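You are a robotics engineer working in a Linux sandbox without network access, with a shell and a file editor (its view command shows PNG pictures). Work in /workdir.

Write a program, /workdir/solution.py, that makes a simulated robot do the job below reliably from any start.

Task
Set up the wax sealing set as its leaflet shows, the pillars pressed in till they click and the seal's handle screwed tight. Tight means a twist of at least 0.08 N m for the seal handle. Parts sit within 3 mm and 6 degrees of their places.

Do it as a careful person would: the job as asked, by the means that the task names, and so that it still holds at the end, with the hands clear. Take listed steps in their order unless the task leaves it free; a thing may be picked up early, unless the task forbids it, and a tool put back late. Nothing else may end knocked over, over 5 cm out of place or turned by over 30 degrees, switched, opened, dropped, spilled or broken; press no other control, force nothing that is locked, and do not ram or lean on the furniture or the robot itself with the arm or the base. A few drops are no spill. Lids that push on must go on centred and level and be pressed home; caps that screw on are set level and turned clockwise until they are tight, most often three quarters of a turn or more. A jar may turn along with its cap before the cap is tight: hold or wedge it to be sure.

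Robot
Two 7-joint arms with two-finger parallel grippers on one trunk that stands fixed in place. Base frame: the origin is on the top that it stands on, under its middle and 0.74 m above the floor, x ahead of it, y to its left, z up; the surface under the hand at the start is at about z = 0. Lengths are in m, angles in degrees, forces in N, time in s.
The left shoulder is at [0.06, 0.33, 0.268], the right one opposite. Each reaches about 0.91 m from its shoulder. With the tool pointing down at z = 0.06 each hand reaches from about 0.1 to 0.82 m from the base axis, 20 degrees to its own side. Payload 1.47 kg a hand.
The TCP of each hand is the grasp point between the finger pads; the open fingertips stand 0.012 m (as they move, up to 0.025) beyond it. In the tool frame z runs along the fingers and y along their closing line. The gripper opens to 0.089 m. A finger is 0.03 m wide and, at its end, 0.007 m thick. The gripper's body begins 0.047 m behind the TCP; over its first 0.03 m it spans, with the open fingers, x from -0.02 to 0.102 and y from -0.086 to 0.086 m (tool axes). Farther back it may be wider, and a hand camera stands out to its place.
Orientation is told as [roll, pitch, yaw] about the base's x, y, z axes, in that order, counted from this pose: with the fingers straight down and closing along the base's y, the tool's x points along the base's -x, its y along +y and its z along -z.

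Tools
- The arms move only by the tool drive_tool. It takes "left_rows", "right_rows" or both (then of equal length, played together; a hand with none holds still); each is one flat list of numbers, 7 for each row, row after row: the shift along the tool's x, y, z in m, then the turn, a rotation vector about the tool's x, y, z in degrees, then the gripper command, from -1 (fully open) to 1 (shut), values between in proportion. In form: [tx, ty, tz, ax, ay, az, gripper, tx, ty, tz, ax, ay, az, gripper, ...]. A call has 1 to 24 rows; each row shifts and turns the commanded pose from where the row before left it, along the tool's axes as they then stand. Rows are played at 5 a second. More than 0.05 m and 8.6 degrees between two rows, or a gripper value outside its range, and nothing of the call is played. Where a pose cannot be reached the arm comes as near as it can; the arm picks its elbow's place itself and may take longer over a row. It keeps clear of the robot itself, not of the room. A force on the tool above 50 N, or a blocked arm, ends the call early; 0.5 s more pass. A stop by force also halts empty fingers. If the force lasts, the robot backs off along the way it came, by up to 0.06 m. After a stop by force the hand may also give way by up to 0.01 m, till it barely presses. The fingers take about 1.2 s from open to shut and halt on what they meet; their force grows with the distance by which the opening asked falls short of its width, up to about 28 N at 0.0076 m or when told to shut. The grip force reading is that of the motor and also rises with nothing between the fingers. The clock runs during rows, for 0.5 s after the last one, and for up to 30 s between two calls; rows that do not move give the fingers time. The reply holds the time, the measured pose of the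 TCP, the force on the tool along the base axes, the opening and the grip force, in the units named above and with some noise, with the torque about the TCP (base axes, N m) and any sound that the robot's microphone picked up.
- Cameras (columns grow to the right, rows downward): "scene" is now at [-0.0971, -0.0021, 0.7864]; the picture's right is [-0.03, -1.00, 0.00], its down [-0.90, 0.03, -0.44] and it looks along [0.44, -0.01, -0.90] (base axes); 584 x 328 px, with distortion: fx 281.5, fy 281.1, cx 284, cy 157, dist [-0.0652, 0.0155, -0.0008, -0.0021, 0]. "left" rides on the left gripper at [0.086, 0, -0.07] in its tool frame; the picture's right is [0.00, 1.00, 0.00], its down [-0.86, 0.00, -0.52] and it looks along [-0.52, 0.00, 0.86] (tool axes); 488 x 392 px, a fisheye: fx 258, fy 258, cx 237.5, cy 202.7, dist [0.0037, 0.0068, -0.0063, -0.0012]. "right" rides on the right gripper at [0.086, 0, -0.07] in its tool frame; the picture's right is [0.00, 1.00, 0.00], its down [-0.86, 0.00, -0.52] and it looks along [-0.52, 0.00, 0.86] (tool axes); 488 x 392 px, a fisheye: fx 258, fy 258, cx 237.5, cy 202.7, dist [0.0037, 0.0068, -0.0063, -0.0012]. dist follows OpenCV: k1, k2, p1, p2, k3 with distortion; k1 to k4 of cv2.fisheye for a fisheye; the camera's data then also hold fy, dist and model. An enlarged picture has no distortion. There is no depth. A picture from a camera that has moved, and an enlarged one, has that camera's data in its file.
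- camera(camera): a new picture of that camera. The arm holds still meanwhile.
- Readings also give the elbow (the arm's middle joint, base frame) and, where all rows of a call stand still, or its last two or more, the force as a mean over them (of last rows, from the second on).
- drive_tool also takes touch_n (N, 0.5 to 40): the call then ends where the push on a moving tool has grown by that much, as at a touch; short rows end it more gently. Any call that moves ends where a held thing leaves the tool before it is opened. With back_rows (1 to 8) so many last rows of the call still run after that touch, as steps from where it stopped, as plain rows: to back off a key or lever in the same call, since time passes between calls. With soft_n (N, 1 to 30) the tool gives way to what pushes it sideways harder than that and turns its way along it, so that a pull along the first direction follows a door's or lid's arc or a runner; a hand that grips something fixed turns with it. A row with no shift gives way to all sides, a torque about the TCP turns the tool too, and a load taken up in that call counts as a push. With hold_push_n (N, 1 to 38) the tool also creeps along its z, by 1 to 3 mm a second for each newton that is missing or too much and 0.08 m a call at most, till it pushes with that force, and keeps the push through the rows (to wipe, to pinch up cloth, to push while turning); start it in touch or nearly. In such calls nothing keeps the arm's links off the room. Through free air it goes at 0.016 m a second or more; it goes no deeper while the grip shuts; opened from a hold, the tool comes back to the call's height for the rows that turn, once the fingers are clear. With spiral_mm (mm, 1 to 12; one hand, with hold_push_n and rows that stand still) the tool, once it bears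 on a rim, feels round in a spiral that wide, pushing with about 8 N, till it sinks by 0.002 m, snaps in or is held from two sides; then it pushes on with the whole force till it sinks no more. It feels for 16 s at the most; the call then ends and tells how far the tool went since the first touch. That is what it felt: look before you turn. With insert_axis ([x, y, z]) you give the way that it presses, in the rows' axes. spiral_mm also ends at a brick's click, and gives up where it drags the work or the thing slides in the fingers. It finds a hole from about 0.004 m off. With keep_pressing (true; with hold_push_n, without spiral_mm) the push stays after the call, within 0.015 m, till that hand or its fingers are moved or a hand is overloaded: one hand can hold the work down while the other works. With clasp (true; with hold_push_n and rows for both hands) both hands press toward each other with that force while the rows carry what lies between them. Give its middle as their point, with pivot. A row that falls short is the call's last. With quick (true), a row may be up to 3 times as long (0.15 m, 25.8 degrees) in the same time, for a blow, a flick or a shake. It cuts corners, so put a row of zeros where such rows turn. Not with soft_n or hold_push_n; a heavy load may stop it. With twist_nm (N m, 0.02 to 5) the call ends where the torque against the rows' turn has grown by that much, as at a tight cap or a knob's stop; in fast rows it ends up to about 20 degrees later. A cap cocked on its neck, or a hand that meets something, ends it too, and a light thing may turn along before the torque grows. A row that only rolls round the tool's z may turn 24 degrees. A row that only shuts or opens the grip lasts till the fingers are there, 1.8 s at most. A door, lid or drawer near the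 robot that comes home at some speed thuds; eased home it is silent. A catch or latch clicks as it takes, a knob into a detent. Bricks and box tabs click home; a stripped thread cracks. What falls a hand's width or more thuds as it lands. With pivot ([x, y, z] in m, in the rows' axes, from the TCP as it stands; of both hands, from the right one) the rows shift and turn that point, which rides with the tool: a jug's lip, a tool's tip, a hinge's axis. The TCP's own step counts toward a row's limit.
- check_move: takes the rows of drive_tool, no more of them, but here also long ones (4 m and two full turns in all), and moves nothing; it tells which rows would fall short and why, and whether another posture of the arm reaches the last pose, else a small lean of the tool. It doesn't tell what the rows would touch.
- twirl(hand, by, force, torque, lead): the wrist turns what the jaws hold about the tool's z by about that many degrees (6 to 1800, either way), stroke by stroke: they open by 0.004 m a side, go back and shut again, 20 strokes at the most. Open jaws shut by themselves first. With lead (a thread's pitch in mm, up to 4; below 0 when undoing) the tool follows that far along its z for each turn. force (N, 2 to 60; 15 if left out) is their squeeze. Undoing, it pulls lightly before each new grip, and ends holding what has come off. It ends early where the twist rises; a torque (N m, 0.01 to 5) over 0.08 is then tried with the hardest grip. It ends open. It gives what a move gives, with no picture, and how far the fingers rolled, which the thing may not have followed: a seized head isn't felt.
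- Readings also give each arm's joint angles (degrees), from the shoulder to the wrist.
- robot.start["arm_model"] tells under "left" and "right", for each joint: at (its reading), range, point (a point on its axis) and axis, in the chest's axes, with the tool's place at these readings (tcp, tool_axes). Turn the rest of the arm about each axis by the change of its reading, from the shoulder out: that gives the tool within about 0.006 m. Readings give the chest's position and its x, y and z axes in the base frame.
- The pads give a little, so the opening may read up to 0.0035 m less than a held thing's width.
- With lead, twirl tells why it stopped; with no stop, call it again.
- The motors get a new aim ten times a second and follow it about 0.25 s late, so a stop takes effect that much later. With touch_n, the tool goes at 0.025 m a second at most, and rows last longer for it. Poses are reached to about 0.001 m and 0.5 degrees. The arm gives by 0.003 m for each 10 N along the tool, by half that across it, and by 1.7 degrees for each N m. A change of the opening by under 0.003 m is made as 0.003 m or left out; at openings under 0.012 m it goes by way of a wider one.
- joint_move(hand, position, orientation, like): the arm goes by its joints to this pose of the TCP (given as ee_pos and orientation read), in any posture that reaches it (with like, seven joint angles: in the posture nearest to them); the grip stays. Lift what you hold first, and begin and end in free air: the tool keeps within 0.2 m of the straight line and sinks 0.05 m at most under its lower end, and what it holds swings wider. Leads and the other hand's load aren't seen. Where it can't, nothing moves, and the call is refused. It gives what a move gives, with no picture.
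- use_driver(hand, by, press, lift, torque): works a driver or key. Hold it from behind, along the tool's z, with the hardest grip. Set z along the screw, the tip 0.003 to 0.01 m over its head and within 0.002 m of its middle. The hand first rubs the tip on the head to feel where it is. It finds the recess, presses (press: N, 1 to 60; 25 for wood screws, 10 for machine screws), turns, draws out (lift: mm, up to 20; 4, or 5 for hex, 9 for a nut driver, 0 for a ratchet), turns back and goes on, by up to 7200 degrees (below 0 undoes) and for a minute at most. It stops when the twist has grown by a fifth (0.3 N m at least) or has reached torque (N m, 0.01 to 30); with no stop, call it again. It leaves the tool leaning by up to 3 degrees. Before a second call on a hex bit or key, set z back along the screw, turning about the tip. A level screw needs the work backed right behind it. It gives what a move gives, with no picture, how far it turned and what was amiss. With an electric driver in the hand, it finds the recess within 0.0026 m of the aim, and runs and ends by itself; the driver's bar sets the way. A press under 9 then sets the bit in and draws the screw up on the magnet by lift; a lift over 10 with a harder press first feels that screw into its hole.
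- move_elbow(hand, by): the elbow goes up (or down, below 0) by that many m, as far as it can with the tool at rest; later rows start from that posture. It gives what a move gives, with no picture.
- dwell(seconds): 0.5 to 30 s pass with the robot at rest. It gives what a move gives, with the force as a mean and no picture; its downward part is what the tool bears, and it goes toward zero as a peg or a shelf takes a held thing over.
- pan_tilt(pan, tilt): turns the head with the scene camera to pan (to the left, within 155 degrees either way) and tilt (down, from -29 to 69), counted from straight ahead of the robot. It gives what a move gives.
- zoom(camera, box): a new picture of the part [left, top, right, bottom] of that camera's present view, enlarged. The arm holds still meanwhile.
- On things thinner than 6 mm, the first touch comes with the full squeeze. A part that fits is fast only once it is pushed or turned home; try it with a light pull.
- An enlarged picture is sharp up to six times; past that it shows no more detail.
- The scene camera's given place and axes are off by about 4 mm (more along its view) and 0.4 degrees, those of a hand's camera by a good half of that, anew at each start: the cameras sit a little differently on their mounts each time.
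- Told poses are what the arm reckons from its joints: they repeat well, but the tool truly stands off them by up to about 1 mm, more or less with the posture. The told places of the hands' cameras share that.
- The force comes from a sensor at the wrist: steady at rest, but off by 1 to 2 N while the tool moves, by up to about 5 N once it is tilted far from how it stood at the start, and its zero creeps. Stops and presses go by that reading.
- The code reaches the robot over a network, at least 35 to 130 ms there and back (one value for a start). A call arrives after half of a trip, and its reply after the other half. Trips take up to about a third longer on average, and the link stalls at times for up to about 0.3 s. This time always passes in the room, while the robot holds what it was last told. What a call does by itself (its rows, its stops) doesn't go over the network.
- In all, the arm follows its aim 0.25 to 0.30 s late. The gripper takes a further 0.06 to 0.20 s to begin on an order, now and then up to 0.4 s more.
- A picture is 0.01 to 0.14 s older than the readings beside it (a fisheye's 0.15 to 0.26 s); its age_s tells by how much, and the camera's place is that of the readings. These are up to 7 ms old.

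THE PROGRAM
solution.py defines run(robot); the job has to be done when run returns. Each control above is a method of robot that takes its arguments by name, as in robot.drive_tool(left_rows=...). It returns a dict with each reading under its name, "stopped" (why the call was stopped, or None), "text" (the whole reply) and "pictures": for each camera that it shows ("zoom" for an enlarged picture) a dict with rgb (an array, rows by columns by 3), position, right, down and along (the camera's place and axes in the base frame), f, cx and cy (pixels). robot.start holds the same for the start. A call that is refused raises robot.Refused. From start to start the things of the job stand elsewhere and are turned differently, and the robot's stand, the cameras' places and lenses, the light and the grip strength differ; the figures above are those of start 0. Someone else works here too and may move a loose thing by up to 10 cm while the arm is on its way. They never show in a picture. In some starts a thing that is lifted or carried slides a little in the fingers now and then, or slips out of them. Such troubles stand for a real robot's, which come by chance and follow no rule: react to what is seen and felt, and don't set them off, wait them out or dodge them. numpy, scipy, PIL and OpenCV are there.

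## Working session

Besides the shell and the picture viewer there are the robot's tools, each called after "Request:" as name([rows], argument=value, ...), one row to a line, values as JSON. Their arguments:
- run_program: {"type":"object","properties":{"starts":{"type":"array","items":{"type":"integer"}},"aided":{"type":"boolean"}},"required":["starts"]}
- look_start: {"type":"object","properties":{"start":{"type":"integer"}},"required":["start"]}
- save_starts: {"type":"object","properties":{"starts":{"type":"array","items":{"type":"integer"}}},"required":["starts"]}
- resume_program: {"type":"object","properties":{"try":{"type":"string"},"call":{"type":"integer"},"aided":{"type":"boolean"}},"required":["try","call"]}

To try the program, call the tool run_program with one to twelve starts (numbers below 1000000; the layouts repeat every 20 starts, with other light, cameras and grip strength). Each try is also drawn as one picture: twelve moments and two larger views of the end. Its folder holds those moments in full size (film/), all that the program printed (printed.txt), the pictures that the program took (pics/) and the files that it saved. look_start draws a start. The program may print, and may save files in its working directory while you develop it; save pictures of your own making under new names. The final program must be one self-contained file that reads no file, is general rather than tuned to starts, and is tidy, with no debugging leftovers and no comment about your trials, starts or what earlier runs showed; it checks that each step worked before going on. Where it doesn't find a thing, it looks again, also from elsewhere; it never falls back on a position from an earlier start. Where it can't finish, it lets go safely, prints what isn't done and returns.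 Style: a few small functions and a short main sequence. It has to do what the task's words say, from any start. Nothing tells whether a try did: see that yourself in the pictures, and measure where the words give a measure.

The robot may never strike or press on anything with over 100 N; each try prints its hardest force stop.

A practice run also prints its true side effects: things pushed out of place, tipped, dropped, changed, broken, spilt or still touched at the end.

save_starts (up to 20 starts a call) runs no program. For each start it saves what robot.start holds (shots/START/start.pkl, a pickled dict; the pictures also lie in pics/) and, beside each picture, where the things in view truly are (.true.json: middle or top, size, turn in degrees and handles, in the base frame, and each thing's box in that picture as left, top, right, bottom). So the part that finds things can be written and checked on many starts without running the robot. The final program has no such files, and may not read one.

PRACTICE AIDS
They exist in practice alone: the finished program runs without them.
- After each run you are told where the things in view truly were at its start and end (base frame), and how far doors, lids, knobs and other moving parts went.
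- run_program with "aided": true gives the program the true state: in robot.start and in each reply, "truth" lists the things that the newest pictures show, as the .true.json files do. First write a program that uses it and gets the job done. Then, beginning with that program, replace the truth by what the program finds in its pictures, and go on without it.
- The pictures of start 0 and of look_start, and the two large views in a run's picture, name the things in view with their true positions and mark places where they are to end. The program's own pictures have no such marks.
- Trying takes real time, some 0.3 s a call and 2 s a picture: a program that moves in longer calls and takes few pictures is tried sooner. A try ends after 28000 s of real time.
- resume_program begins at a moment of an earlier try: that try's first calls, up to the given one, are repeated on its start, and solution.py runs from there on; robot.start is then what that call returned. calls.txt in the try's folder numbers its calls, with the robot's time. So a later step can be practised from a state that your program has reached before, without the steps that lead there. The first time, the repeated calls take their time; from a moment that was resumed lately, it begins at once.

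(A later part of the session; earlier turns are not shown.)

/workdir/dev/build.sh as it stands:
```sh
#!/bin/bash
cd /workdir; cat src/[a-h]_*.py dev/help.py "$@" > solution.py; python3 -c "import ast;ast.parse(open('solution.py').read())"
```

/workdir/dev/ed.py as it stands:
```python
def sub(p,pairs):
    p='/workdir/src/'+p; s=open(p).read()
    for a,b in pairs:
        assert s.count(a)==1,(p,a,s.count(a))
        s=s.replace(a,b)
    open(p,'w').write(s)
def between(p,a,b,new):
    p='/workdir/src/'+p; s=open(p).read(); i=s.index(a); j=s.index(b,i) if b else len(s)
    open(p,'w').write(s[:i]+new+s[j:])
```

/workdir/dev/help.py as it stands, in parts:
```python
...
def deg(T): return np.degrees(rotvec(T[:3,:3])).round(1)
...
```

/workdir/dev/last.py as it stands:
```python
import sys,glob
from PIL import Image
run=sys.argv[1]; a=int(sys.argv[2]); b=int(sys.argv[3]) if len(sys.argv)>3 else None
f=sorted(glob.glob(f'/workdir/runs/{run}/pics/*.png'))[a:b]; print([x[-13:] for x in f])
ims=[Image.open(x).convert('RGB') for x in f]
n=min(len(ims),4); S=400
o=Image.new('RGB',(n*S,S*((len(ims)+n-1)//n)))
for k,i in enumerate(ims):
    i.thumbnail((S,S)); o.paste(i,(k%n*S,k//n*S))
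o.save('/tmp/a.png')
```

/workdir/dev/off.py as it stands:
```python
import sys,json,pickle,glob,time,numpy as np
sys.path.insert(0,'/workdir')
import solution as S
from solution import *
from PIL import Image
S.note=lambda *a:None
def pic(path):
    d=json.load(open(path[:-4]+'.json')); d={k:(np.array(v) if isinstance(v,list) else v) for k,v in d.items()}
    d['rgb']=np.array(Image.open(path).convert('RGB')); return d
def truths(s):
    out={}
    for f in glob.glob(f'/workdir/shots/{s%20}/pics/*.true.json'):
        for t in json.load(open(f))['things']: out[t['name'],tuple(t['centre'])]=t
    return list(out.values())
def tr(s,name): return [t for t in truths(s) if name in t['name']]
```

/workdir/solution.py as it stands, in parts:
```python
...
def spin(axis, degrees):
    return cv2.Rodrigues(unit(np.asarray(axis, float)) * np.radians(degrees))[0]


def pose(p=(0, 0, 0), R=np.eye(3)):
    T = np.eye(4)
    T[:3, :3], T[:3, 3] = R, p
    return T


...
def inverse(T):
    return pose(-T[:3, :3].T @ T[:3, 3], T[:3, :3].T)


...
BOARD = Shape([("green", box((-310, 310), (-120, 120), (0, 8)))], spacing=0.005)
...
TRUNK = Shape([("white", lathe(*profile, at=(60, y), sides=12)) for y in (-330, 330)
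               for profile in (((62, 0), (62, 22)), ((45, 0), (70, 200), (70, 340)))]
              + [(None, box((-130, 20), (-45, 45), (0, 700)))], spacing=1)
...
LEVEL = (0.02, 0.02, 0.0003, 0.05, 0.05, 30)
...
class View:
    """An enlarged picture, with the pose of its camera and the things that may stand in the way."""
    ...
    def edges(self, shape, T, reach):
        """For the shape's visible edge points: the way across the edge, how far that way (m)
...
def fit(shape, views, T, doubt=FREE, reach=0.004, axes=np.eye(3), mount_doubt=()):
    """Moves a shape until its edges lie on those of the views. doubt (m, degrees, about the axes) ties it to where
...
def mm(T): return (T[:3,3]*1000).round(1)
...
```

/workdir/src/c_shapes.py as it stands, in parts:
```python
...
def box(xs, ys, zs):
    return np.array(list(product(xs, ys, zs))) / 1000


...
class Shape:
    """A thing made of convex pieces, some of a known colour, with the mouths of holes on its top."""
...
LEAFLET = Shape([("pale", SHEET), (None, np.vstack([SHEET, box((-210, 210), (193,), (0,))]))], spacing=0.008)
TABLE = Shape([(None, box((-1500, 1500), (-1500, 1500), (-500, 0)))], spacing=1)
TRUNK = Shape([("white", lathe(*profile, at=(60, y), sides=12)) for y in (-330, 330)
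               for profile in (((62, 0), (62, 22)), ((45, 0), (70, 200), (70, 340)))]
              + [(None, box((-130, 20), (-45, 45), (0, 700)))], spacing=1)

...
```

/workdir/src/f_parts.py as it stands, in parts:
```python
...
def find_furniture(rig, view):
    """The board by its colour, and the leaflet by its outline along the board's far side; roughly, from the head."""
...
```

```bash
cd /workdir; cat src/g_job.py src/h_main.py; grep -n "def find_furniture" -A22 runs/023_start1/solution.py; ls runs/024_start3/pics; cat dev/t9.py
```

```text
# ---------------------------------------------------------------- planning a move

STEEPEST = 61
RELEASE = 0.009
ROOMY = (0.01, 0.007, 0.005, 0.003), (0.018, 0.01)      # bites, and how much wider than the part the fingers open
TIGHT = (0.005, 0.003, 0.0015), (0.01, 0.006)


@dataclass
class Move:
    arm: Arm
    grasp: np.ndarray             # the tool's pose in the part's frame
    width: float
    gap: float                    # how much wider the fingers open
    goal: np.ndarray = None       # the part's pose at the end
    final: bool = True


def grasps(part, T, bites):
    """Tool poses in the part's frame, each with the width to grip and how poor a hold it gives. The pinch lies
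    by the bite within the pad's end and, where the pad leans, within its lower side."""
    for rank, (point, width) in enumerate(part.pinches):
        rolls = range(0, 360, 10) if point[0] else (0,)
        frames = [spin(X, roll) @ spin(Z, yaw) @ DOWN for roll in rolls for yaw in range(0, 360, min(part.step, 180))]
        for R in (np.array(frames)[:, None] @ [spin(Y, lean) for lean in np.arange(-180, 180, 7.5)]).reshape(-1, 3, 3):
            slope, _, down = T[2, :3] @ R
            for bite in bites if -down > np.cos(np.radians(STEEPEST)) else ():
                offset = (0.0155 - max(bite, 0.004)) * min(1, max(-1, 2 * slope)), 0, bite - tip_reach(width)
                yield pose(point + R @ offset, R), width, 2 * rank + 0.012 / bite + 5 * (point[0] * R[0, 0] > 0)


def free_spots(rig, part):
    """Points on the board with room around them for the part and the fingers, the handiest first."""
    reach = 0.085 if part in (LADLE, STOVE) else 0.06

    def cost(point):
        free = rig.clearance(around(point + 0.01 * Z, reach / 2), [part.name, "board", "table"]) + reach / 2
        near = min(np.hypot(*(point - arm.points[0])[:2]) for arm in rig.arms)
        return 30 * max(0, reach - free) + 4 * max(0, 0.3 - near) + abs(point[0] - 0.29) + 0.3 * abs(point[1])

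    chosen = []
    for point in sorted(apply(rig.place_of("board"), box(range(-270, 271, 15), range(-90, 91, 15), (8,))), key=cost):
        if len(chosen) < 6 and all(np.linalg.norm(point - earlier) > 0.05 for earlier in chosen):
            chosen.append(point)
    return chosen


class Planner:
    """Finds grips and stopovers that get a part to its seat."""

    def __init__(self, rig, part):
        self.rig, self.part, self.known, self.spots = rig, part, {}, free_spots(rig, part)
        self.bites, self.gaps = ROOMY

    def fits(self, arm, tool, width, gap):
        """Whether the hand has room at this pose, shut or opened by the gap, and on its way back, and the arm gets there."""
        def has_room():
            shut, opened = (hand_shape(round(1000 * opening)).cloud for opening in (width, width + gap))
            ways = [(tool, opened), (tool, shut), (tool, opened - 0.02 * Z), (tool, opened - 0.04 * Z),
                    (shifted(tool, 0.05 * Z), opened - 0.04 * Z)]
            return (apply(tool, shut)[:, 2].min() > 0
                    and all(self.rig.clearance(apply(T, cloud), [self.part.name], 0.001) > 0.0008 for T, cloud in ways))

        def gets_there():
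            return all(self.rig.reaches(arm, tool @ pose(-back * Z)) for back in (0, 0.04))

        place = (tool.round(3) + 0.0).tobytes()
        region = (tool[:3] * (30, 30, 30, 60)).round().astype(int).tobytes()
        for key, test in (((place, width, gap), has_room), ((region, arm), gets_there)):
                self.known[key] = test()
            if not self.known[key]:
                return False
        return True

    def transfers(self, T, goals, final):
        """Ways for one hand to take the part from T to one of the goals, which lie the same way up; the handiest first."""
        options, ends = [], (T, goals[0])
        strain = {arm: 8 * sum(arm.strain(end[:3, 3]) for end in ends) for arm in self.rig.arms}
        tools = {arm: T[:3, :3].T @ arm.tool[:3, 0] for arm in self.rig.arms}
        for grasp, width, flaw in grasps(self.part, T, self.bites):
            leans = np.degrees(np.arccos(np.clip([-end[2] @ grasp[:, 2] for end in ends], -1, 1)))
            for arm in self.rig.arms if leans[1] < (self.part.lean + 1 if final else STEEPEST) else ():
                options.append((flaw + leans @ leans / 400 + strain[arm] - tools[arm] @ grasp[:3, 0] / 3, arm, grasp, width))
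        for _, arm, grasp, width in sorted(options, key=lambda option: option[0]):
            if self.fits(arm, T @ grasp, width, self.gaps[-1]):
                gap = next(gap for gap in self.gaps if self.fits(arm, T @ grasp, width, gap))
                for goal in sorted(goals, key=lambda goal: 3 * abs(goal[0, 2]) - (goal @ grasp)[0, 0]):
                    if self.fits(arm, goal @ grasp, width, RELEASE):
                        yield Move(arm, grasp, width, gap, goal, final)

    def stopovers(self):
        """For each tilt and free spot, the poses in which the part can be set down there."""
        shape = self.part.shape
        for R, point in product([spin(Y, tilt) for tilt in self.part.tilts], self.spots):
            centred = pose(-(R @ shape.middle) * (1, 1, 0) - (shape.corners @ R[2]).min() * Z, R)
            poses = [pose(point, spin(Z, a)) @ centred for a in range(0, 360, 30)]
            poses = [T for T in poses if self.rig.clearance(apply(T, shape.points), [self.part.name, "board"]) > 0.004]
            yield from [poses] if poses else []

    def first_move(self, T, stops):
        """The first move of a way from T to the seat by so many stopovers, or None."""
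        part = self.part
        if not stops:
            home = self.rig.place_of(FOOT.name) @ part.seat
            return next(self.transfers(T, [home @ turn(Z, a) for a in range(0, 360, part.step)], True), None)
        for goals in self.stopovers():
            for move in islice(self.transfers(T, goals, False), 2):
                if self.first_move(move.goal, stops - 1):
                    return move
        return None

    def plan(self):
        for (self.bites, self.gaps), stops in product((ROOMY, TIGHT), range(3)):
            move = self.first_move(self.rig.place_of(self.part.name), stops)
            if move:
                return move
        self.rig.shunned.clear()
        raise Trouble(f"the {self.part.name} can't be gripped where it lies")


# ---------------------------------------------------------------- handling

def grip(rig, part, move):
    """Takes hold of the part, after a last look from just above it."""
    arm, grasp, T, arm.span = move.arm, move.grasp, rig.place_of(part.name), move.width
    rig.park(rig.other(arm))
    arm.jaws(move.width + move.gap)
    rig.travel(arm, T @ grasp @ pose(-0.04 * Z))
    view = rig.picture(arm.side, around(apply(T, part.shape.middle), part.shape.radius + 0.01), part.name)
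    seen, score = fit(part.shape, [view], T, (0.002, 0.002, 1e-5, 0.01, 0.01, 0.3), 0.003)
    note('last look', mm(inverse(T) @ seen), round(score, 2), round(view.edges(part.shape, seen, 0.001)[4].sum(), 2))
    if score < 0.3 * view.edges(part.shape, seen, 0.001)[4].sum():
        rig.aim = None
        raise Trouble(f"the {part.name} is no longer where it was")
    tool = seen @ grasp
    arm.slide(tool @ pose(-0.03 * Z), within=0.0005)
    if not arm.creep(tool, 5, 0.002) or np.linalg.norm((arm.tool - tool)[:3, 3]) < 0.0015:
        arm.jaws(0)
    say(arm, 'gripped')
    if not arm.holds():
        arm.withdraw(move.width + move.gap)
        raise Trouble(f"the fingers missed the {part.name}")
    hold = inverse(arm.tool) @ seen
    squared = swing(hold[:3, :3] @ grasp[:3, 1], Y) @ hold[:3, :3]
    pinch = apply(grasp, 0.018 * Z)
    arm.load, arm.source = (part, pose(apply(hold, pinch) * (1, 0, 1) - squared @ pinch, squared)), arm.tool
    del rig.things[part.name]


def let_go(rig, arm):
    part, hold = arm.load
    rig.things[part.name], arm.load = (part.shape, arm.tool @ hold), None
    arm.withdraw(arm.span + RELEASE)


def check_hold(rig, arm):
    """Measures anew how the part sits in the fingers: a little aside, or further down where it slid."""
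    part, hold = arm.load
    if not arm.holds():
        raise Trouble(f"the {part.name} slipped out of the fingers")
    T, level = arm.tool @ hold, swing(arm.tool[:3, 2], -Z) @ arm.tool[:3, :3]
    views = [rig.picture(arm.side, around(apply(T, part.shape.middle), part.shape.radius + 0.01), part.name)]
    seen, score = fit(part.shape, views, T, (0.002, 0.0003, 1e-5, 0.01, 0.01, 0.01), 0.002, level)
    slid, better = best_fit(part.shape, views, [shifted(T, -d * Z) for d in (0, 0.004, 0.008)], 0, 0,
                            doubt=(0.0001, 0.0003, 0.005, 0.01, 5, 0.01), axes=level)
    note('hold', mm(inverse(T) @ seen), round(score, 2), 'slid', mm(inverse(T) @ slid), deg(inverse(T) @ slid), round(better, 2))
    if better > score + 0.1 or np.linalg.norm((seen - T)[:3, 3]) > 0.0015:
        seen, score = slid, better
    if score < 0.25:
        raise Trouble(f"the {part.name} has shifted in the fingers")
    arm.load = part, inverse(arm.tool) @ seen


def check_base(rig, arm, base):
    """Measures what takes the held part with the camera that also sees that part; gives its shift since the last time."""
    T = rig.place_of(base.name)
    view = rig.picture(arm.side, apply(T, base.shape.corners), base.name)
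    seen, score = fit(base.shape, [view], T, (0.005, 0.005, 1e-5, 0.01, 0.01, 3))
    in_sight = view.edges(base.shape, seen, 0.001)[4].sum()
    note('base', mm(inverse(T) @ seen), round(score, 2), round(in_sight, 2))
    if in_sight < 0.25:
        return pose()
    if score < 0.45 * in_sight:
        rig.doubted = True
        raise Trouble(f"the {base.name} is no longer where it was")
    remember(rig, FOOT, seen @ inverse(T) @ rig.place_of(FOOT.name))
    return seen @ inverse(T)


def lower(rig, part, move):
    """Brings the held part over its goal and down into it, feeling for the hole where it lands on the rim."""
    arm, entry, feels = move.arm, part.entry * move.final, move.final and part is not LADLE
    rig.travel(arm, shifted(move.goal @ inverse(arm.load[1]), (entry + 0.014) * Z))
    check_hold(rig, arm)
    goal = check_base(rig, arm, STOVE if part is LADLE else FOOT) @ move.goal if move.final else move.goal
    tool = goal @ inverse(arm.load[1])
    arm.slide(shifted(tool, (entry + 0.004) * Z), within=0.0003)
    arm.creep(shifted(tool, -0.003 * (part is not LADLE) * Z), 7 if feels else 3)
    note('touch', mm(inverse(goal) @ arm.tool @ arm.load[1]), arm.read('wrist_force'))
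    if feels and arm.holds() and (arm.tool - tool)[2, 3] > 0.0022:
        r = arm.rest(5, hold_push_n=8, spiral_mm=3, insert_axis=(-arm.tool[2, :3]).tolist())
        note('spiral', mm(inverse(goal) @ arm.tool @ arm.load[1]), str(r['stopped'])[:70])
    if not arm.holds():
        raise Trouble(f"the {part.name} slipped out of the fingers")


def carry(rig, part):
    """Takes the part to its seat, or a step towards it."""
    move, rig.fast = Planner(rig, part).plan(), False
    note('plan', move.arm.side, move.final, mm(move.grasp), deg(move.grasp @ pose(R=DOWN)), move.width, move.gap, mm(move.goal))
    grip(rig, part, move)
    move.arm.slide(shifted(move.arm.tool, (0.006 + part.entry) * Z), step=0.005, within=0.003)
    lower(rig, part, move)
    if part is KNOB and move.final:
        screw(rig, move.arm)
    let_go(rig, move.arm)


def recover(rig, arm):
    """After a mishap: puts back what the hand still holds, or notes where it fell, and gets clear."""
    if arm.load and arm.holds():
        with suppress(Trouble):
            rig.travel(arm, shifted(arm.source, 0.025 * Z))
        arm.creep(arm.source if np.linalg.norm((arm.tool - arm.source)[:2, 3]) < 0.01 else shifted(arm.tool, -arm.tool[2, 3] * Z), 3)
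        let_go(rig, arm)
    elif arm.load:
        (part, hold), arm.load = arm.load, None
        rig.things[part.name] = part.shape, pose((arm.tool @ hold)[:3, 3] * (1, 1, 0)) @ part.rests[-1]
    rig.park(arm)


# ---------------------------------------------------------------- fastening

def from_above(rig, part, point, opening):
    """An arm and a pose with the fingers straight down at the point."""
    for arm in rig.by_ease(point):
        for tool in sorted((upright(point, yaw) for yaw in range(0, 360, 30)), key=lambda T: -arm.tool[:3, 0] @ T[:3, 0]):
            if rig.reaches(arm, tool) and rig.clearance(apply(tool, hand_shape(opening).cloud), [part.name]) > 0.001:
                return arm, tool
    rig.shunned.clear()
    raise Trouble(f"no hand gets over the {part.name}")


def press(rig, part):
    """Pushes a pillar down with shut fingers until it clicks. The arm gives sideways under load, which would
    cock the pillar, so each step also takes that drift back."""
    arm, tool = from_above(rig, part, apply(rig.place_of(part.name), (0.062 + tip_reach(0)) * Z), 0)
    rig.park(rig.other(arm))
    arm.jaws(0)
    rig.travel(arm, shifted(tool, 0.015 * Z))
    arm.slide(shifted(tool, 0.004 * Z), within=0.0005)
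    if not arm.creep(shifted(tool, -0.004 * Z), 3):
        raise Trouble(f"the fingers missed the top of {part.name}")
    start, zero, steps = arm.tool, arm.read("wrist_force")[2], []
    while not rig.fast and arm.read("wrist_force")[2] - zero < 42 and len(steps) < 40:
        steps.append((start - arm.tool)[:3, 3] * (1, 1, 0) - 0.0015 * Z)
        if arm.play([shifted(arm.tool, steps[-1])] * 3)["stopped"]:
            steps = []
            break
    note('pressed', len(steps), arm.read('wrist_force'), mm(inverse(start) @ arm.tool), rig.fast)
    arm.drive(line(arm.tool, shifted(arm.tool, 0.015 * Z - sum(steps)), 0.005))
    if not rig.fast:
        raise Trouble(f"{part.name} did not click")


def screw(rig, arm):
    """Turns the handle on until the twist rises, and then tries it once more."""
    stops = 0
    for _ in range(5):
        reply = rig.call("twirl", hand=arm.side, by=90 if stops else 900, force=20, torque=0.14, lead=1000 * PITCH)
        note('twirl', reply['stopped'], reply.get('fingers rolled'), reply.get('strokes'), arm.read('ee_pos'), arm.read('wrist_force'))
        arm.grip = 1 - 2 * float(arm.read("grip_width")) / OPEN
        stops = stops + 1 if "twist" in (reply["stopped"] or "") else 0
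        if stops == 2:
            rig.fast = True
            return


def fasten(rig, part):
    """Presses or screws a seated part home where it needs that; tells whether it is done."""
    if part in PILLARS and not rig.fast:
        press(rig, part)
    if part is KNOB and not (rig.fast and off_seat(rig, part)[2, 3] < 0.0017 - THREAD):
        T, rig.fast = rig.place_of(part.name), False
        point, width = part.pinches[0]
        arm, tool = from_above(rig, part, apply(T, point) + (tip_reach(width) - 0.01) * Z, 40)
        grip(rig, part, Move(arm, inverse(T) @ tool, width, 0.04 - width))
        screw(rig, arm)
        let_go(rig, arm)
        return False
    return True


# ---------------------------------------------------------------- the job

def in_place(rig, part):
    """Looks whether the part sits in its seat; where it seems just off, the slate may have moved instead."""
    locate(rig, part)
    if rig.doubted or not seated(rig, part) and np.linalg.norm(off_seat(rig, part)[:3, 3]) < 0.015:
        seen = rig.things[part.name]
        locate(rig, FOOT)
        rig.things[part.name], rig.doubted = seen, False
    note('==', part.name, 'seat', mm(off_seat(rig, part)), deg(off_seat(rig, part)), seated(rig, part))
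    return seated(rig, part)


def persist(rig, step, what):
    """Repeats a step, getting clear after each mishap, until it tells that it is done."""
    rig.shunned, rig.fast = [], False
    for _ in range(9):
        try:
            if step():
                return
        except Trouble as trouble:
            print(f"{what}: {trouble}; trying again")
            note('TROUBLE', what, trouble)
            rig.shunned += [rig.aim] if rig.aim else []
            for arm in rig.arms:
                with suppress(Trouble):
                    recover(rig, arm)
    raise Trouble(f"{what} did not work out")


def install(rig, part):
    def step():
        return fasten(rig, part) if in_place(rig, part) else carry(rig, part)
    rig.placed = [other for other in rig.placed if other is not part]
    checkpoint(rig, part.name)
    persist(rig, step, f"putting in the {part.name}")
    rig.placed.append(part)


def run(robot):
    rig = Rig(robot)
    try:
        persist(rig, lambda: get_bearings(rig), "finding the set")
        for part in PARTS:
            install(rig, part)
        if not in_place(rig, LADLE):
            install(rig, STOVE)
            install(rig, LADLE)
        print("The set stands as its leaflet shows.")
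    except Trouble as trouble:
        print(f"Gave up, as {trouble}. Not done:", ", ".join(part.name for part in PARTS if part not in rig.placed) or "the last check")
    for arm in rig.arms:
        with suppress(Trouble):
            recover(rig, arm)
754:def find_furniture(rig, view):
755-    """The board and the leaflet behind it, roughly, from the head."""
756-    wobble = np.array([0.012, 0.012, 0, 0, 0, 2])
757-    for name, shape in (("board", BOARD), ("leaflet", LEAFLET)):
758-        starts = [search(shape, [view], [pose()], facing, wobble) for _ in range(4)]
759-        if max(merit for _, merit in starts) < 0.3:
760-            raise Trouble(f"the {name} is not in sight")
761-        rig.things[name] = shape, best_fit(shape, [view], [T for T, _ in starts], 2 * wobble, 40, doubt=LEVEL, reach=0.02)[0]
762-    rig.things["holders"] = HOLDERS, rig.place_of("board")
763-
764-
765-def balance(rig, camera, view):
766-    """Takes a camera's colour cast out, by the board's green."""
767-    spots = apply(rig.place_of("board"), box(range(-300, 301, 10), range(-110, 111, 10), (8,)))
768-    light = np.log(view.sample(view.pixels(spots)[None])[0] + 4)
769-    light = light[np.isfinite(light).all(1)]
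770-    if len(light) > 50:
771-        rig.tints[camera] = rig.tints[camera] * np.exp(np.median(light - light[:, 1:2], 0) - (-0.04, 0, -0.12))
772-
773-
774-def spot(rig, part, views, least=0.6):
775-    """Notes where the views show the part, roughly; tells whether they do."""
776-    def allowed(turns, middles):
000_left.json
000_left.png
000_right.json
000_right.png
000_scene.json
000_scene.png
009_scene.json
009_scene.png
010_zoom.json
010_zoom.png
012_scene.json
012_scene.png
013_zoom.json
013_zoom.png
015_scene.json
015_scene.png
016_zoom.json
016_zoom.png
018_scene.json
018_scene.png
019_zoom.json
019_zoom.png
021_scene.json
021_scene.png
022_zoom.json
022_zoom.png
024_scene.json
024_scene.png
025_zoom.json
025_zoom.png
027_scene.json
027_scene.png
028_zoom.json
028_zoom.png
030_scene.json
030_scene.png
031_zoom.json
031_zoom.png
033_scene.json
033_scene.png
034_zoom.json
034_zoom.png
import sys; sys.path.insert(0,'/workdir/dev')
from off import *
for r in sorted(glob.glob('/workdir/runs/02[03]_start*')):
    s=int(r.split('start')[1]); f=sorted(glob.glob(r+'/pics/*zoom.png'))[0]
    v=View(pic(f),np.eye(4),np.ones(3),[])
    b,l=tr(s,'board')[0],tr(s,'leaflet')[0]
    B=pose((*b['centre'][:2],0),spin(Z,b['yaw']))
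    Lt=pose((*l['centre'][:2],0),spin(Z,l['yaw']))@pose((0,-0.0965,0))
    t0=time.time()
    starts=[B@pose((x,y,0)) for x in np.arange(-0.2,0.21,0.025) for y in np.arange(0.12,0.25,0.025)]
    res=sorted([fit(LEAFLET,[v],T,LEVEL,0.02) for T in starts],key=lambda r:-r[1])
    print(s,round(time.time()-t0,1),'true fit',[ (S.mm(inverse(Lt)@T),round(sc,2)) for T,sc in [fit(LEAFLET,[v],Lt,LEVEL,0.01)]])
    for T,sc in res[:4]+res[10:11]: print('    ',S.mm(inverse(Lt)@T),S.deg(inverse(Lt)@T)[2],round(sc,2))
```

```bash
cd /workdir; grep -n "TRUNK" runs/023_start1/solution.py; cat > dev/t12.py <<'E'
import sys; sys.path.insert(0,'/workdir/dev')
from off import *
for r in sorted(glob.glob('/workdir/runs/024_start*'))[:4]:
    s=int(r.split('start')[1]); f=sorted(glob.glob(r+'/pics/*zoom.png'))[0]
    b=tr(s,'board')[0]; B=pose((*b['centre'][:2],0),spin(Z,b['yaw']))
    for scr in ([],[(TRUNK,pose())]):
        v=View(pic(f),np.eye(4),np.ones(3),scr)
        T,sc=fit(BOARD,[v],B,LEVEL,0.01)
        print(s,len(scr),S.mm(inverse(B)@T),round(sc,2),round(v.edges(BOARD,T,0.003)[4].sum(),2),len(v.edges(BOARD,T,0.003)[4]))
E
python3 dev/t12.py; python3 dev/last.py 024_start3 3 5
```

```text
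340:TRUNK = Shape([("white", lathe(*profile, at=(60, y), sides=12)) for y in (-330, 330)
545:        self.things = {"table": (TABLE, pose()), "trunk": (TRUNK, pose())}
13 0 [-2.4 -0.8 -0. ] 0.47 1.0 472
13 1 [0. 0. 0.] 0.0 0.0 0
15 0 [-3.  -7.6 -0.1] 0.53 1.0 472
15 1 [0. 0. 0.] 0.0 0.0 0
16 0 [ 0.5  6.4 -0. ] 0.47 1.0 472
16 1 [0. 0. 0.] 0.0 0.0 0
17 0 [-3.6 -8.2 -0. ] 0.46 1.0 472
17 1 [0. 0. 0.] 0.0 0.0 0
['009_scene.png', '/010_zoom.png']
```

View /workdir/runs/024_start3/pics/010_zoom.png

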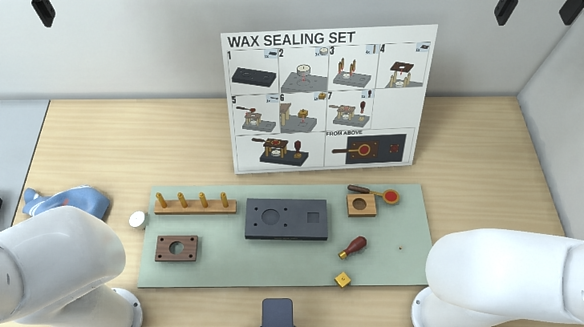

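```bash
cd /workdir; cat > /tmp/e.py <<'E'
import sys; sys.path.insert(0,'/workdir/dev')
from ed import *
sub('c_shapes.py',[('''TABLE = Shape([(None, box((-1500, 1500), (-1500, 1500), (-500, 0)))], spacing=1)''',
'''TABLE = Shape([(None, box((-1500, 1500), (-1500, 1500), (-500, 0))), (None, box((-130, 20), (-45, 45), (0, 700)))], spacing=1)'''),
('''((45, 0), (70, 200), (70, 340)))]
              + [(None, box((-130, 20), (-45, 45), (0, 700)))], spacing=1)''','''((45, 0), (70, 200), (70, 340)))], spacing=1)''')])
E
python3 /tmp/e.py; dev/build.sh dev/none.py
cat > dev/t12.py <<'E'
import sys; sys.path.insert(0,'/workdir/dev')
from off import *
class R: pass
S.note=lambda *a:print(*a,end=' ')
for r in sorted(glob.glob('/workdir/runs/02[34]_start*')):
    s=int(r.split('start')[1]); f=sorted(glob.glob(r+'/pics/*zoom.png'))[0]
    b,l=tr(s,'board')[0],tr(s,'leaflet')[0]; B=pose((*b['centre'][:2],0),spin(Z,b['yaw']))
    Lt=pose((*l['centre'][:2],0),spin(Z,l['yaw']))@pose((0,-0.0965,0))
    g=R(); g.things={}
    v=View(pic(f),np.eye(4),np.ones(3),[(TRUNK,pose())]); t0=time.time()
    find_furniture(g,v)
    e=inverse(B)@g.things['board'][1]; e2=inverse(Lt)@g.things['leaflet'][1]
    print(s,S.mm(e),S.deg(e)[2],S.mm(e2),S.deg(e2)[2],round(time.time()-t0,1))
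E
python3 dev/t12.py
```

```text
board 0.5 1 [-6.   4.1 -0. ] -0.1 [-5.5  6.9  0.1] -0.1 3.3
board 0.5 12 [-8.2  1.3 -0. ] -0.0 [-8.5  5.2  0.1] -0.5 3.2
board 0.55 2 [-3.5  7.  -0. ] 0.4 [-2.6 10.9  0. ] 0.3 3.0
board 0.49 9 [ 3.7 -9.8 -0. ] -0.2 [ 4.  -7.6  0. ] 0.1 3.2
board 0.52 13 [-2.4 -0.8 -0. ] -0.2 [ 1.3  1.9 -0. ] -0.1 3.2
board 0.54 15 [-3.  -8.6 -0. ] 0.9 [-4.2 -3.3  0.1] 0.1 3.1
board 0.56 16 [-6.7  6.5 -0. ] -0.5 [-4.8 11.8  0. ] -0.0 3.2
board 0.46 17 [-3.6 -8.5 -0. ] -0.3 [-1.1 -5.2  0. ] -0.2 2.9
board 0.56 18 [-7.1  2.3 -0. ] -0.7 [-3.3  9.   0.1] 0.0 3.0
board 0.5 19 [-2.2 -1.8 -0.1] -0.3 [0.4 2.6 0. ] -0.1 3.0
board 0.57 3 [1.3 0.9 0. ] 0.4 [-2.7  8.1  0.1] -0.5 3.4
board 0.55 4 [-2.7  1.7 -0.1] -0.3 [-0.3  4.6  0. ] -0.2 3.1
board 0.55 5 [-3.8  8.1  0. ] -0.3 [-1.5 13.7  0.1] 0.3 3.1
board 0.54 7 [-2.9  1.8  0. ] 0.3 [-1.   7.7  0.1] 0.9 3.0
board 0.65 8 [ 3.9 -6.5 -0. ] 0.3 [ 2.3 -3.4 -0. ] 0.4 3.0
board 0.47 9 [ 3.6 -8.6 -0. ] -0.5 [ 4.  -7.4  0. ] 0.0 3.3
```

Request:
run_program(starts=[3,9])

```text
start 3: the program ran to its end; ended at 1148 s after 566 calls; force stops 0; side effects: none; picture: runs/025_start3/film.png
truly, at the start (base frame, m): slate foot middle [0.271, -0.022, 0.018], turned -92.0 degrees; tea light middle [0.274, 0.302, 0.012], turned -178.0 degrees; stove plate middle [0.204, 0.21, 0.02], turned -90.0 degrees; melting spoon middle [0.336, -0.219, 0.015], turned 72.0 degrees; seal die middle [0.133, -0.134, 0.02], turned -143.0 degrees; brass pillar middle [0.304, 0.246, 0.046], turned -90.0 degrees; brass pillar middle [0.304, 0.201, 0.046], turned -90.0 degrees; brass pillar middle [0.304, 0.156, 0.046], turned -90.0 degrees; brass pillar middle [0.304, 0.111, 0.046], turned -90.0 degrees; seal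 handle middle [0.202, -0.16, 0.019], turned 124.0 degrees; sealing leaflet middle [0.503, -0.109, 0.133], turned -87.0 degrees; painting cloth middle [0.261, 0.457, 0.02], its own corners [[0.243, 0.454, 0.001], [0.202, 0.376, 0.007], [0.306, 0.427, 0.001], [0.356, 0.563, 0.018]], 29% lying open; sealing project board middle [0.244, -0.024, 0.012], turned -90.0 degrees
truly, at the end (base frame, m): slate foot middle [0.271, -0.022, 0.018], turned -92.0 degrees; tea light middle [0.271, 0.012, 0.031], turned -7.0 degrees; stove plate middle [0.271, 0.012, 0.08], turned -91.0 degrees; melting spoon middle [0.274, 0.052, 0.083], turned 88.0 degrees; seal die middle [0.269, -0.08, 0.036], turned 0.0 degrees; brass pillar middle [0.252, -0.019, 0.052], turned -97.0 degrees; brass pillar middle [0.292, 0.043, 0.052], turned -130.0 degrees; brass pillar middle [0.254, 0.044, 0.052], turned -86.0 degrees; brass pillar middle [0.29, -0.021, 0.052], turned -100.0 degrees; seal handle middle [0.269, -0.08, 0.071], turned -177.0 degrees; painting cloth middle [0.261, 0.457, 0.02], its own corners [[0.243, 0.454, 0.001], [0.202, 0.376, 0.007], [0.306, 0.427, 0.001], [0.356, 0.563, 0.018]], 29% lying open; sealing leaflet middle [0.503, -0.109, 0.133], turned -87.0 degrees
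putting in the tea light: the tea light is no longer where it was; trying again
The set stands as its leaflet shows.

start 9: the program ran to its end; ended at 1067 s after 541 calls; force stops 0; side effects: none; picture: runs/025_start9/film.png
truly, at the start (base frame, m): slate foot middle [0.297, -0.146, 0.018], turned 67.0 degrees; tea light middle [0.108, -0.172, 0.012], turned 127.0 degrees; stove plate middle [0.204, 0.11, 0.02], turned -90.0 degrees; melting spoon middle [0.372, -0.319, 0.009], turned -93.0 degrees; seal die middle [0.202, -0.318, 0.02], turned 99.0 degrees; brass pillar middle [0.304, 0.146, 0.046], turned -90.0 degrees; brass pillar middle [0.304, 0.101, 0.046], turned -90.0 degrees; brass pillar middle [0.304, 0.056, 0.046], turned -90.0 degrees; brass pillar middle [0.304, 0.011, 0.046], turned -90.0 degrees; seal handle middle [0.236, -0.476, 0.011], turned 141.0 degrees; sealing leaflet middle [0.519, -0.089, 0.133], turned -91.0 degrees; sealing project board middle [0.244, -0.124, 0.012], turned -90.0 degrees
truly, at the end (base frame, m): slate foot middle [0.297, -0.146, 0.018], turned 67.0 degrees; tea light middle [0.283, -0.177, 0.031], turned 40.0 degrees; stove plate middle [0.284, -0.177, 0.08], turned -113.0 degrees; melting spoon middle [0.269, -0.215, 0.083], turned -113.0 degrees; seal die middle [0.32, -0.092, 0.036], turned 67.0 degrees; brass pillar middle [0.314, -0.155, 0.052], turned -71.0 degrees; brass pillar middle [0.279, -0.14, 0.052], turned -85.0 degrees; brass pillar middle [0.288, -0.214, 0.052], turned -91.0 degrees; brass pillar middle [0.254, -0.199, 0.052], turned -76.0 degrees; seal handle middle [0.32, -0.092, 0.071], turned 29.0 degrees; painting cloth middle [0.261, 0.357, 0.02], its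 own corners [[0.243, 0.354, 0.001], [0.202, 0.276, 0.007], [0.306, 0.327, 0.001], [0.355, 0.463, 0.018]], 29% lying open; address label middle [0.237, 0.582, 0.075], turned -90.0 degrees; label feeder middle [0.275, 0.582, 0.038], turned -90.0 degrees; sealing leaflet middle [0.519, -0.089, 0.133], turned -91.0 degrees
The set stands as its leaflet shows.
```

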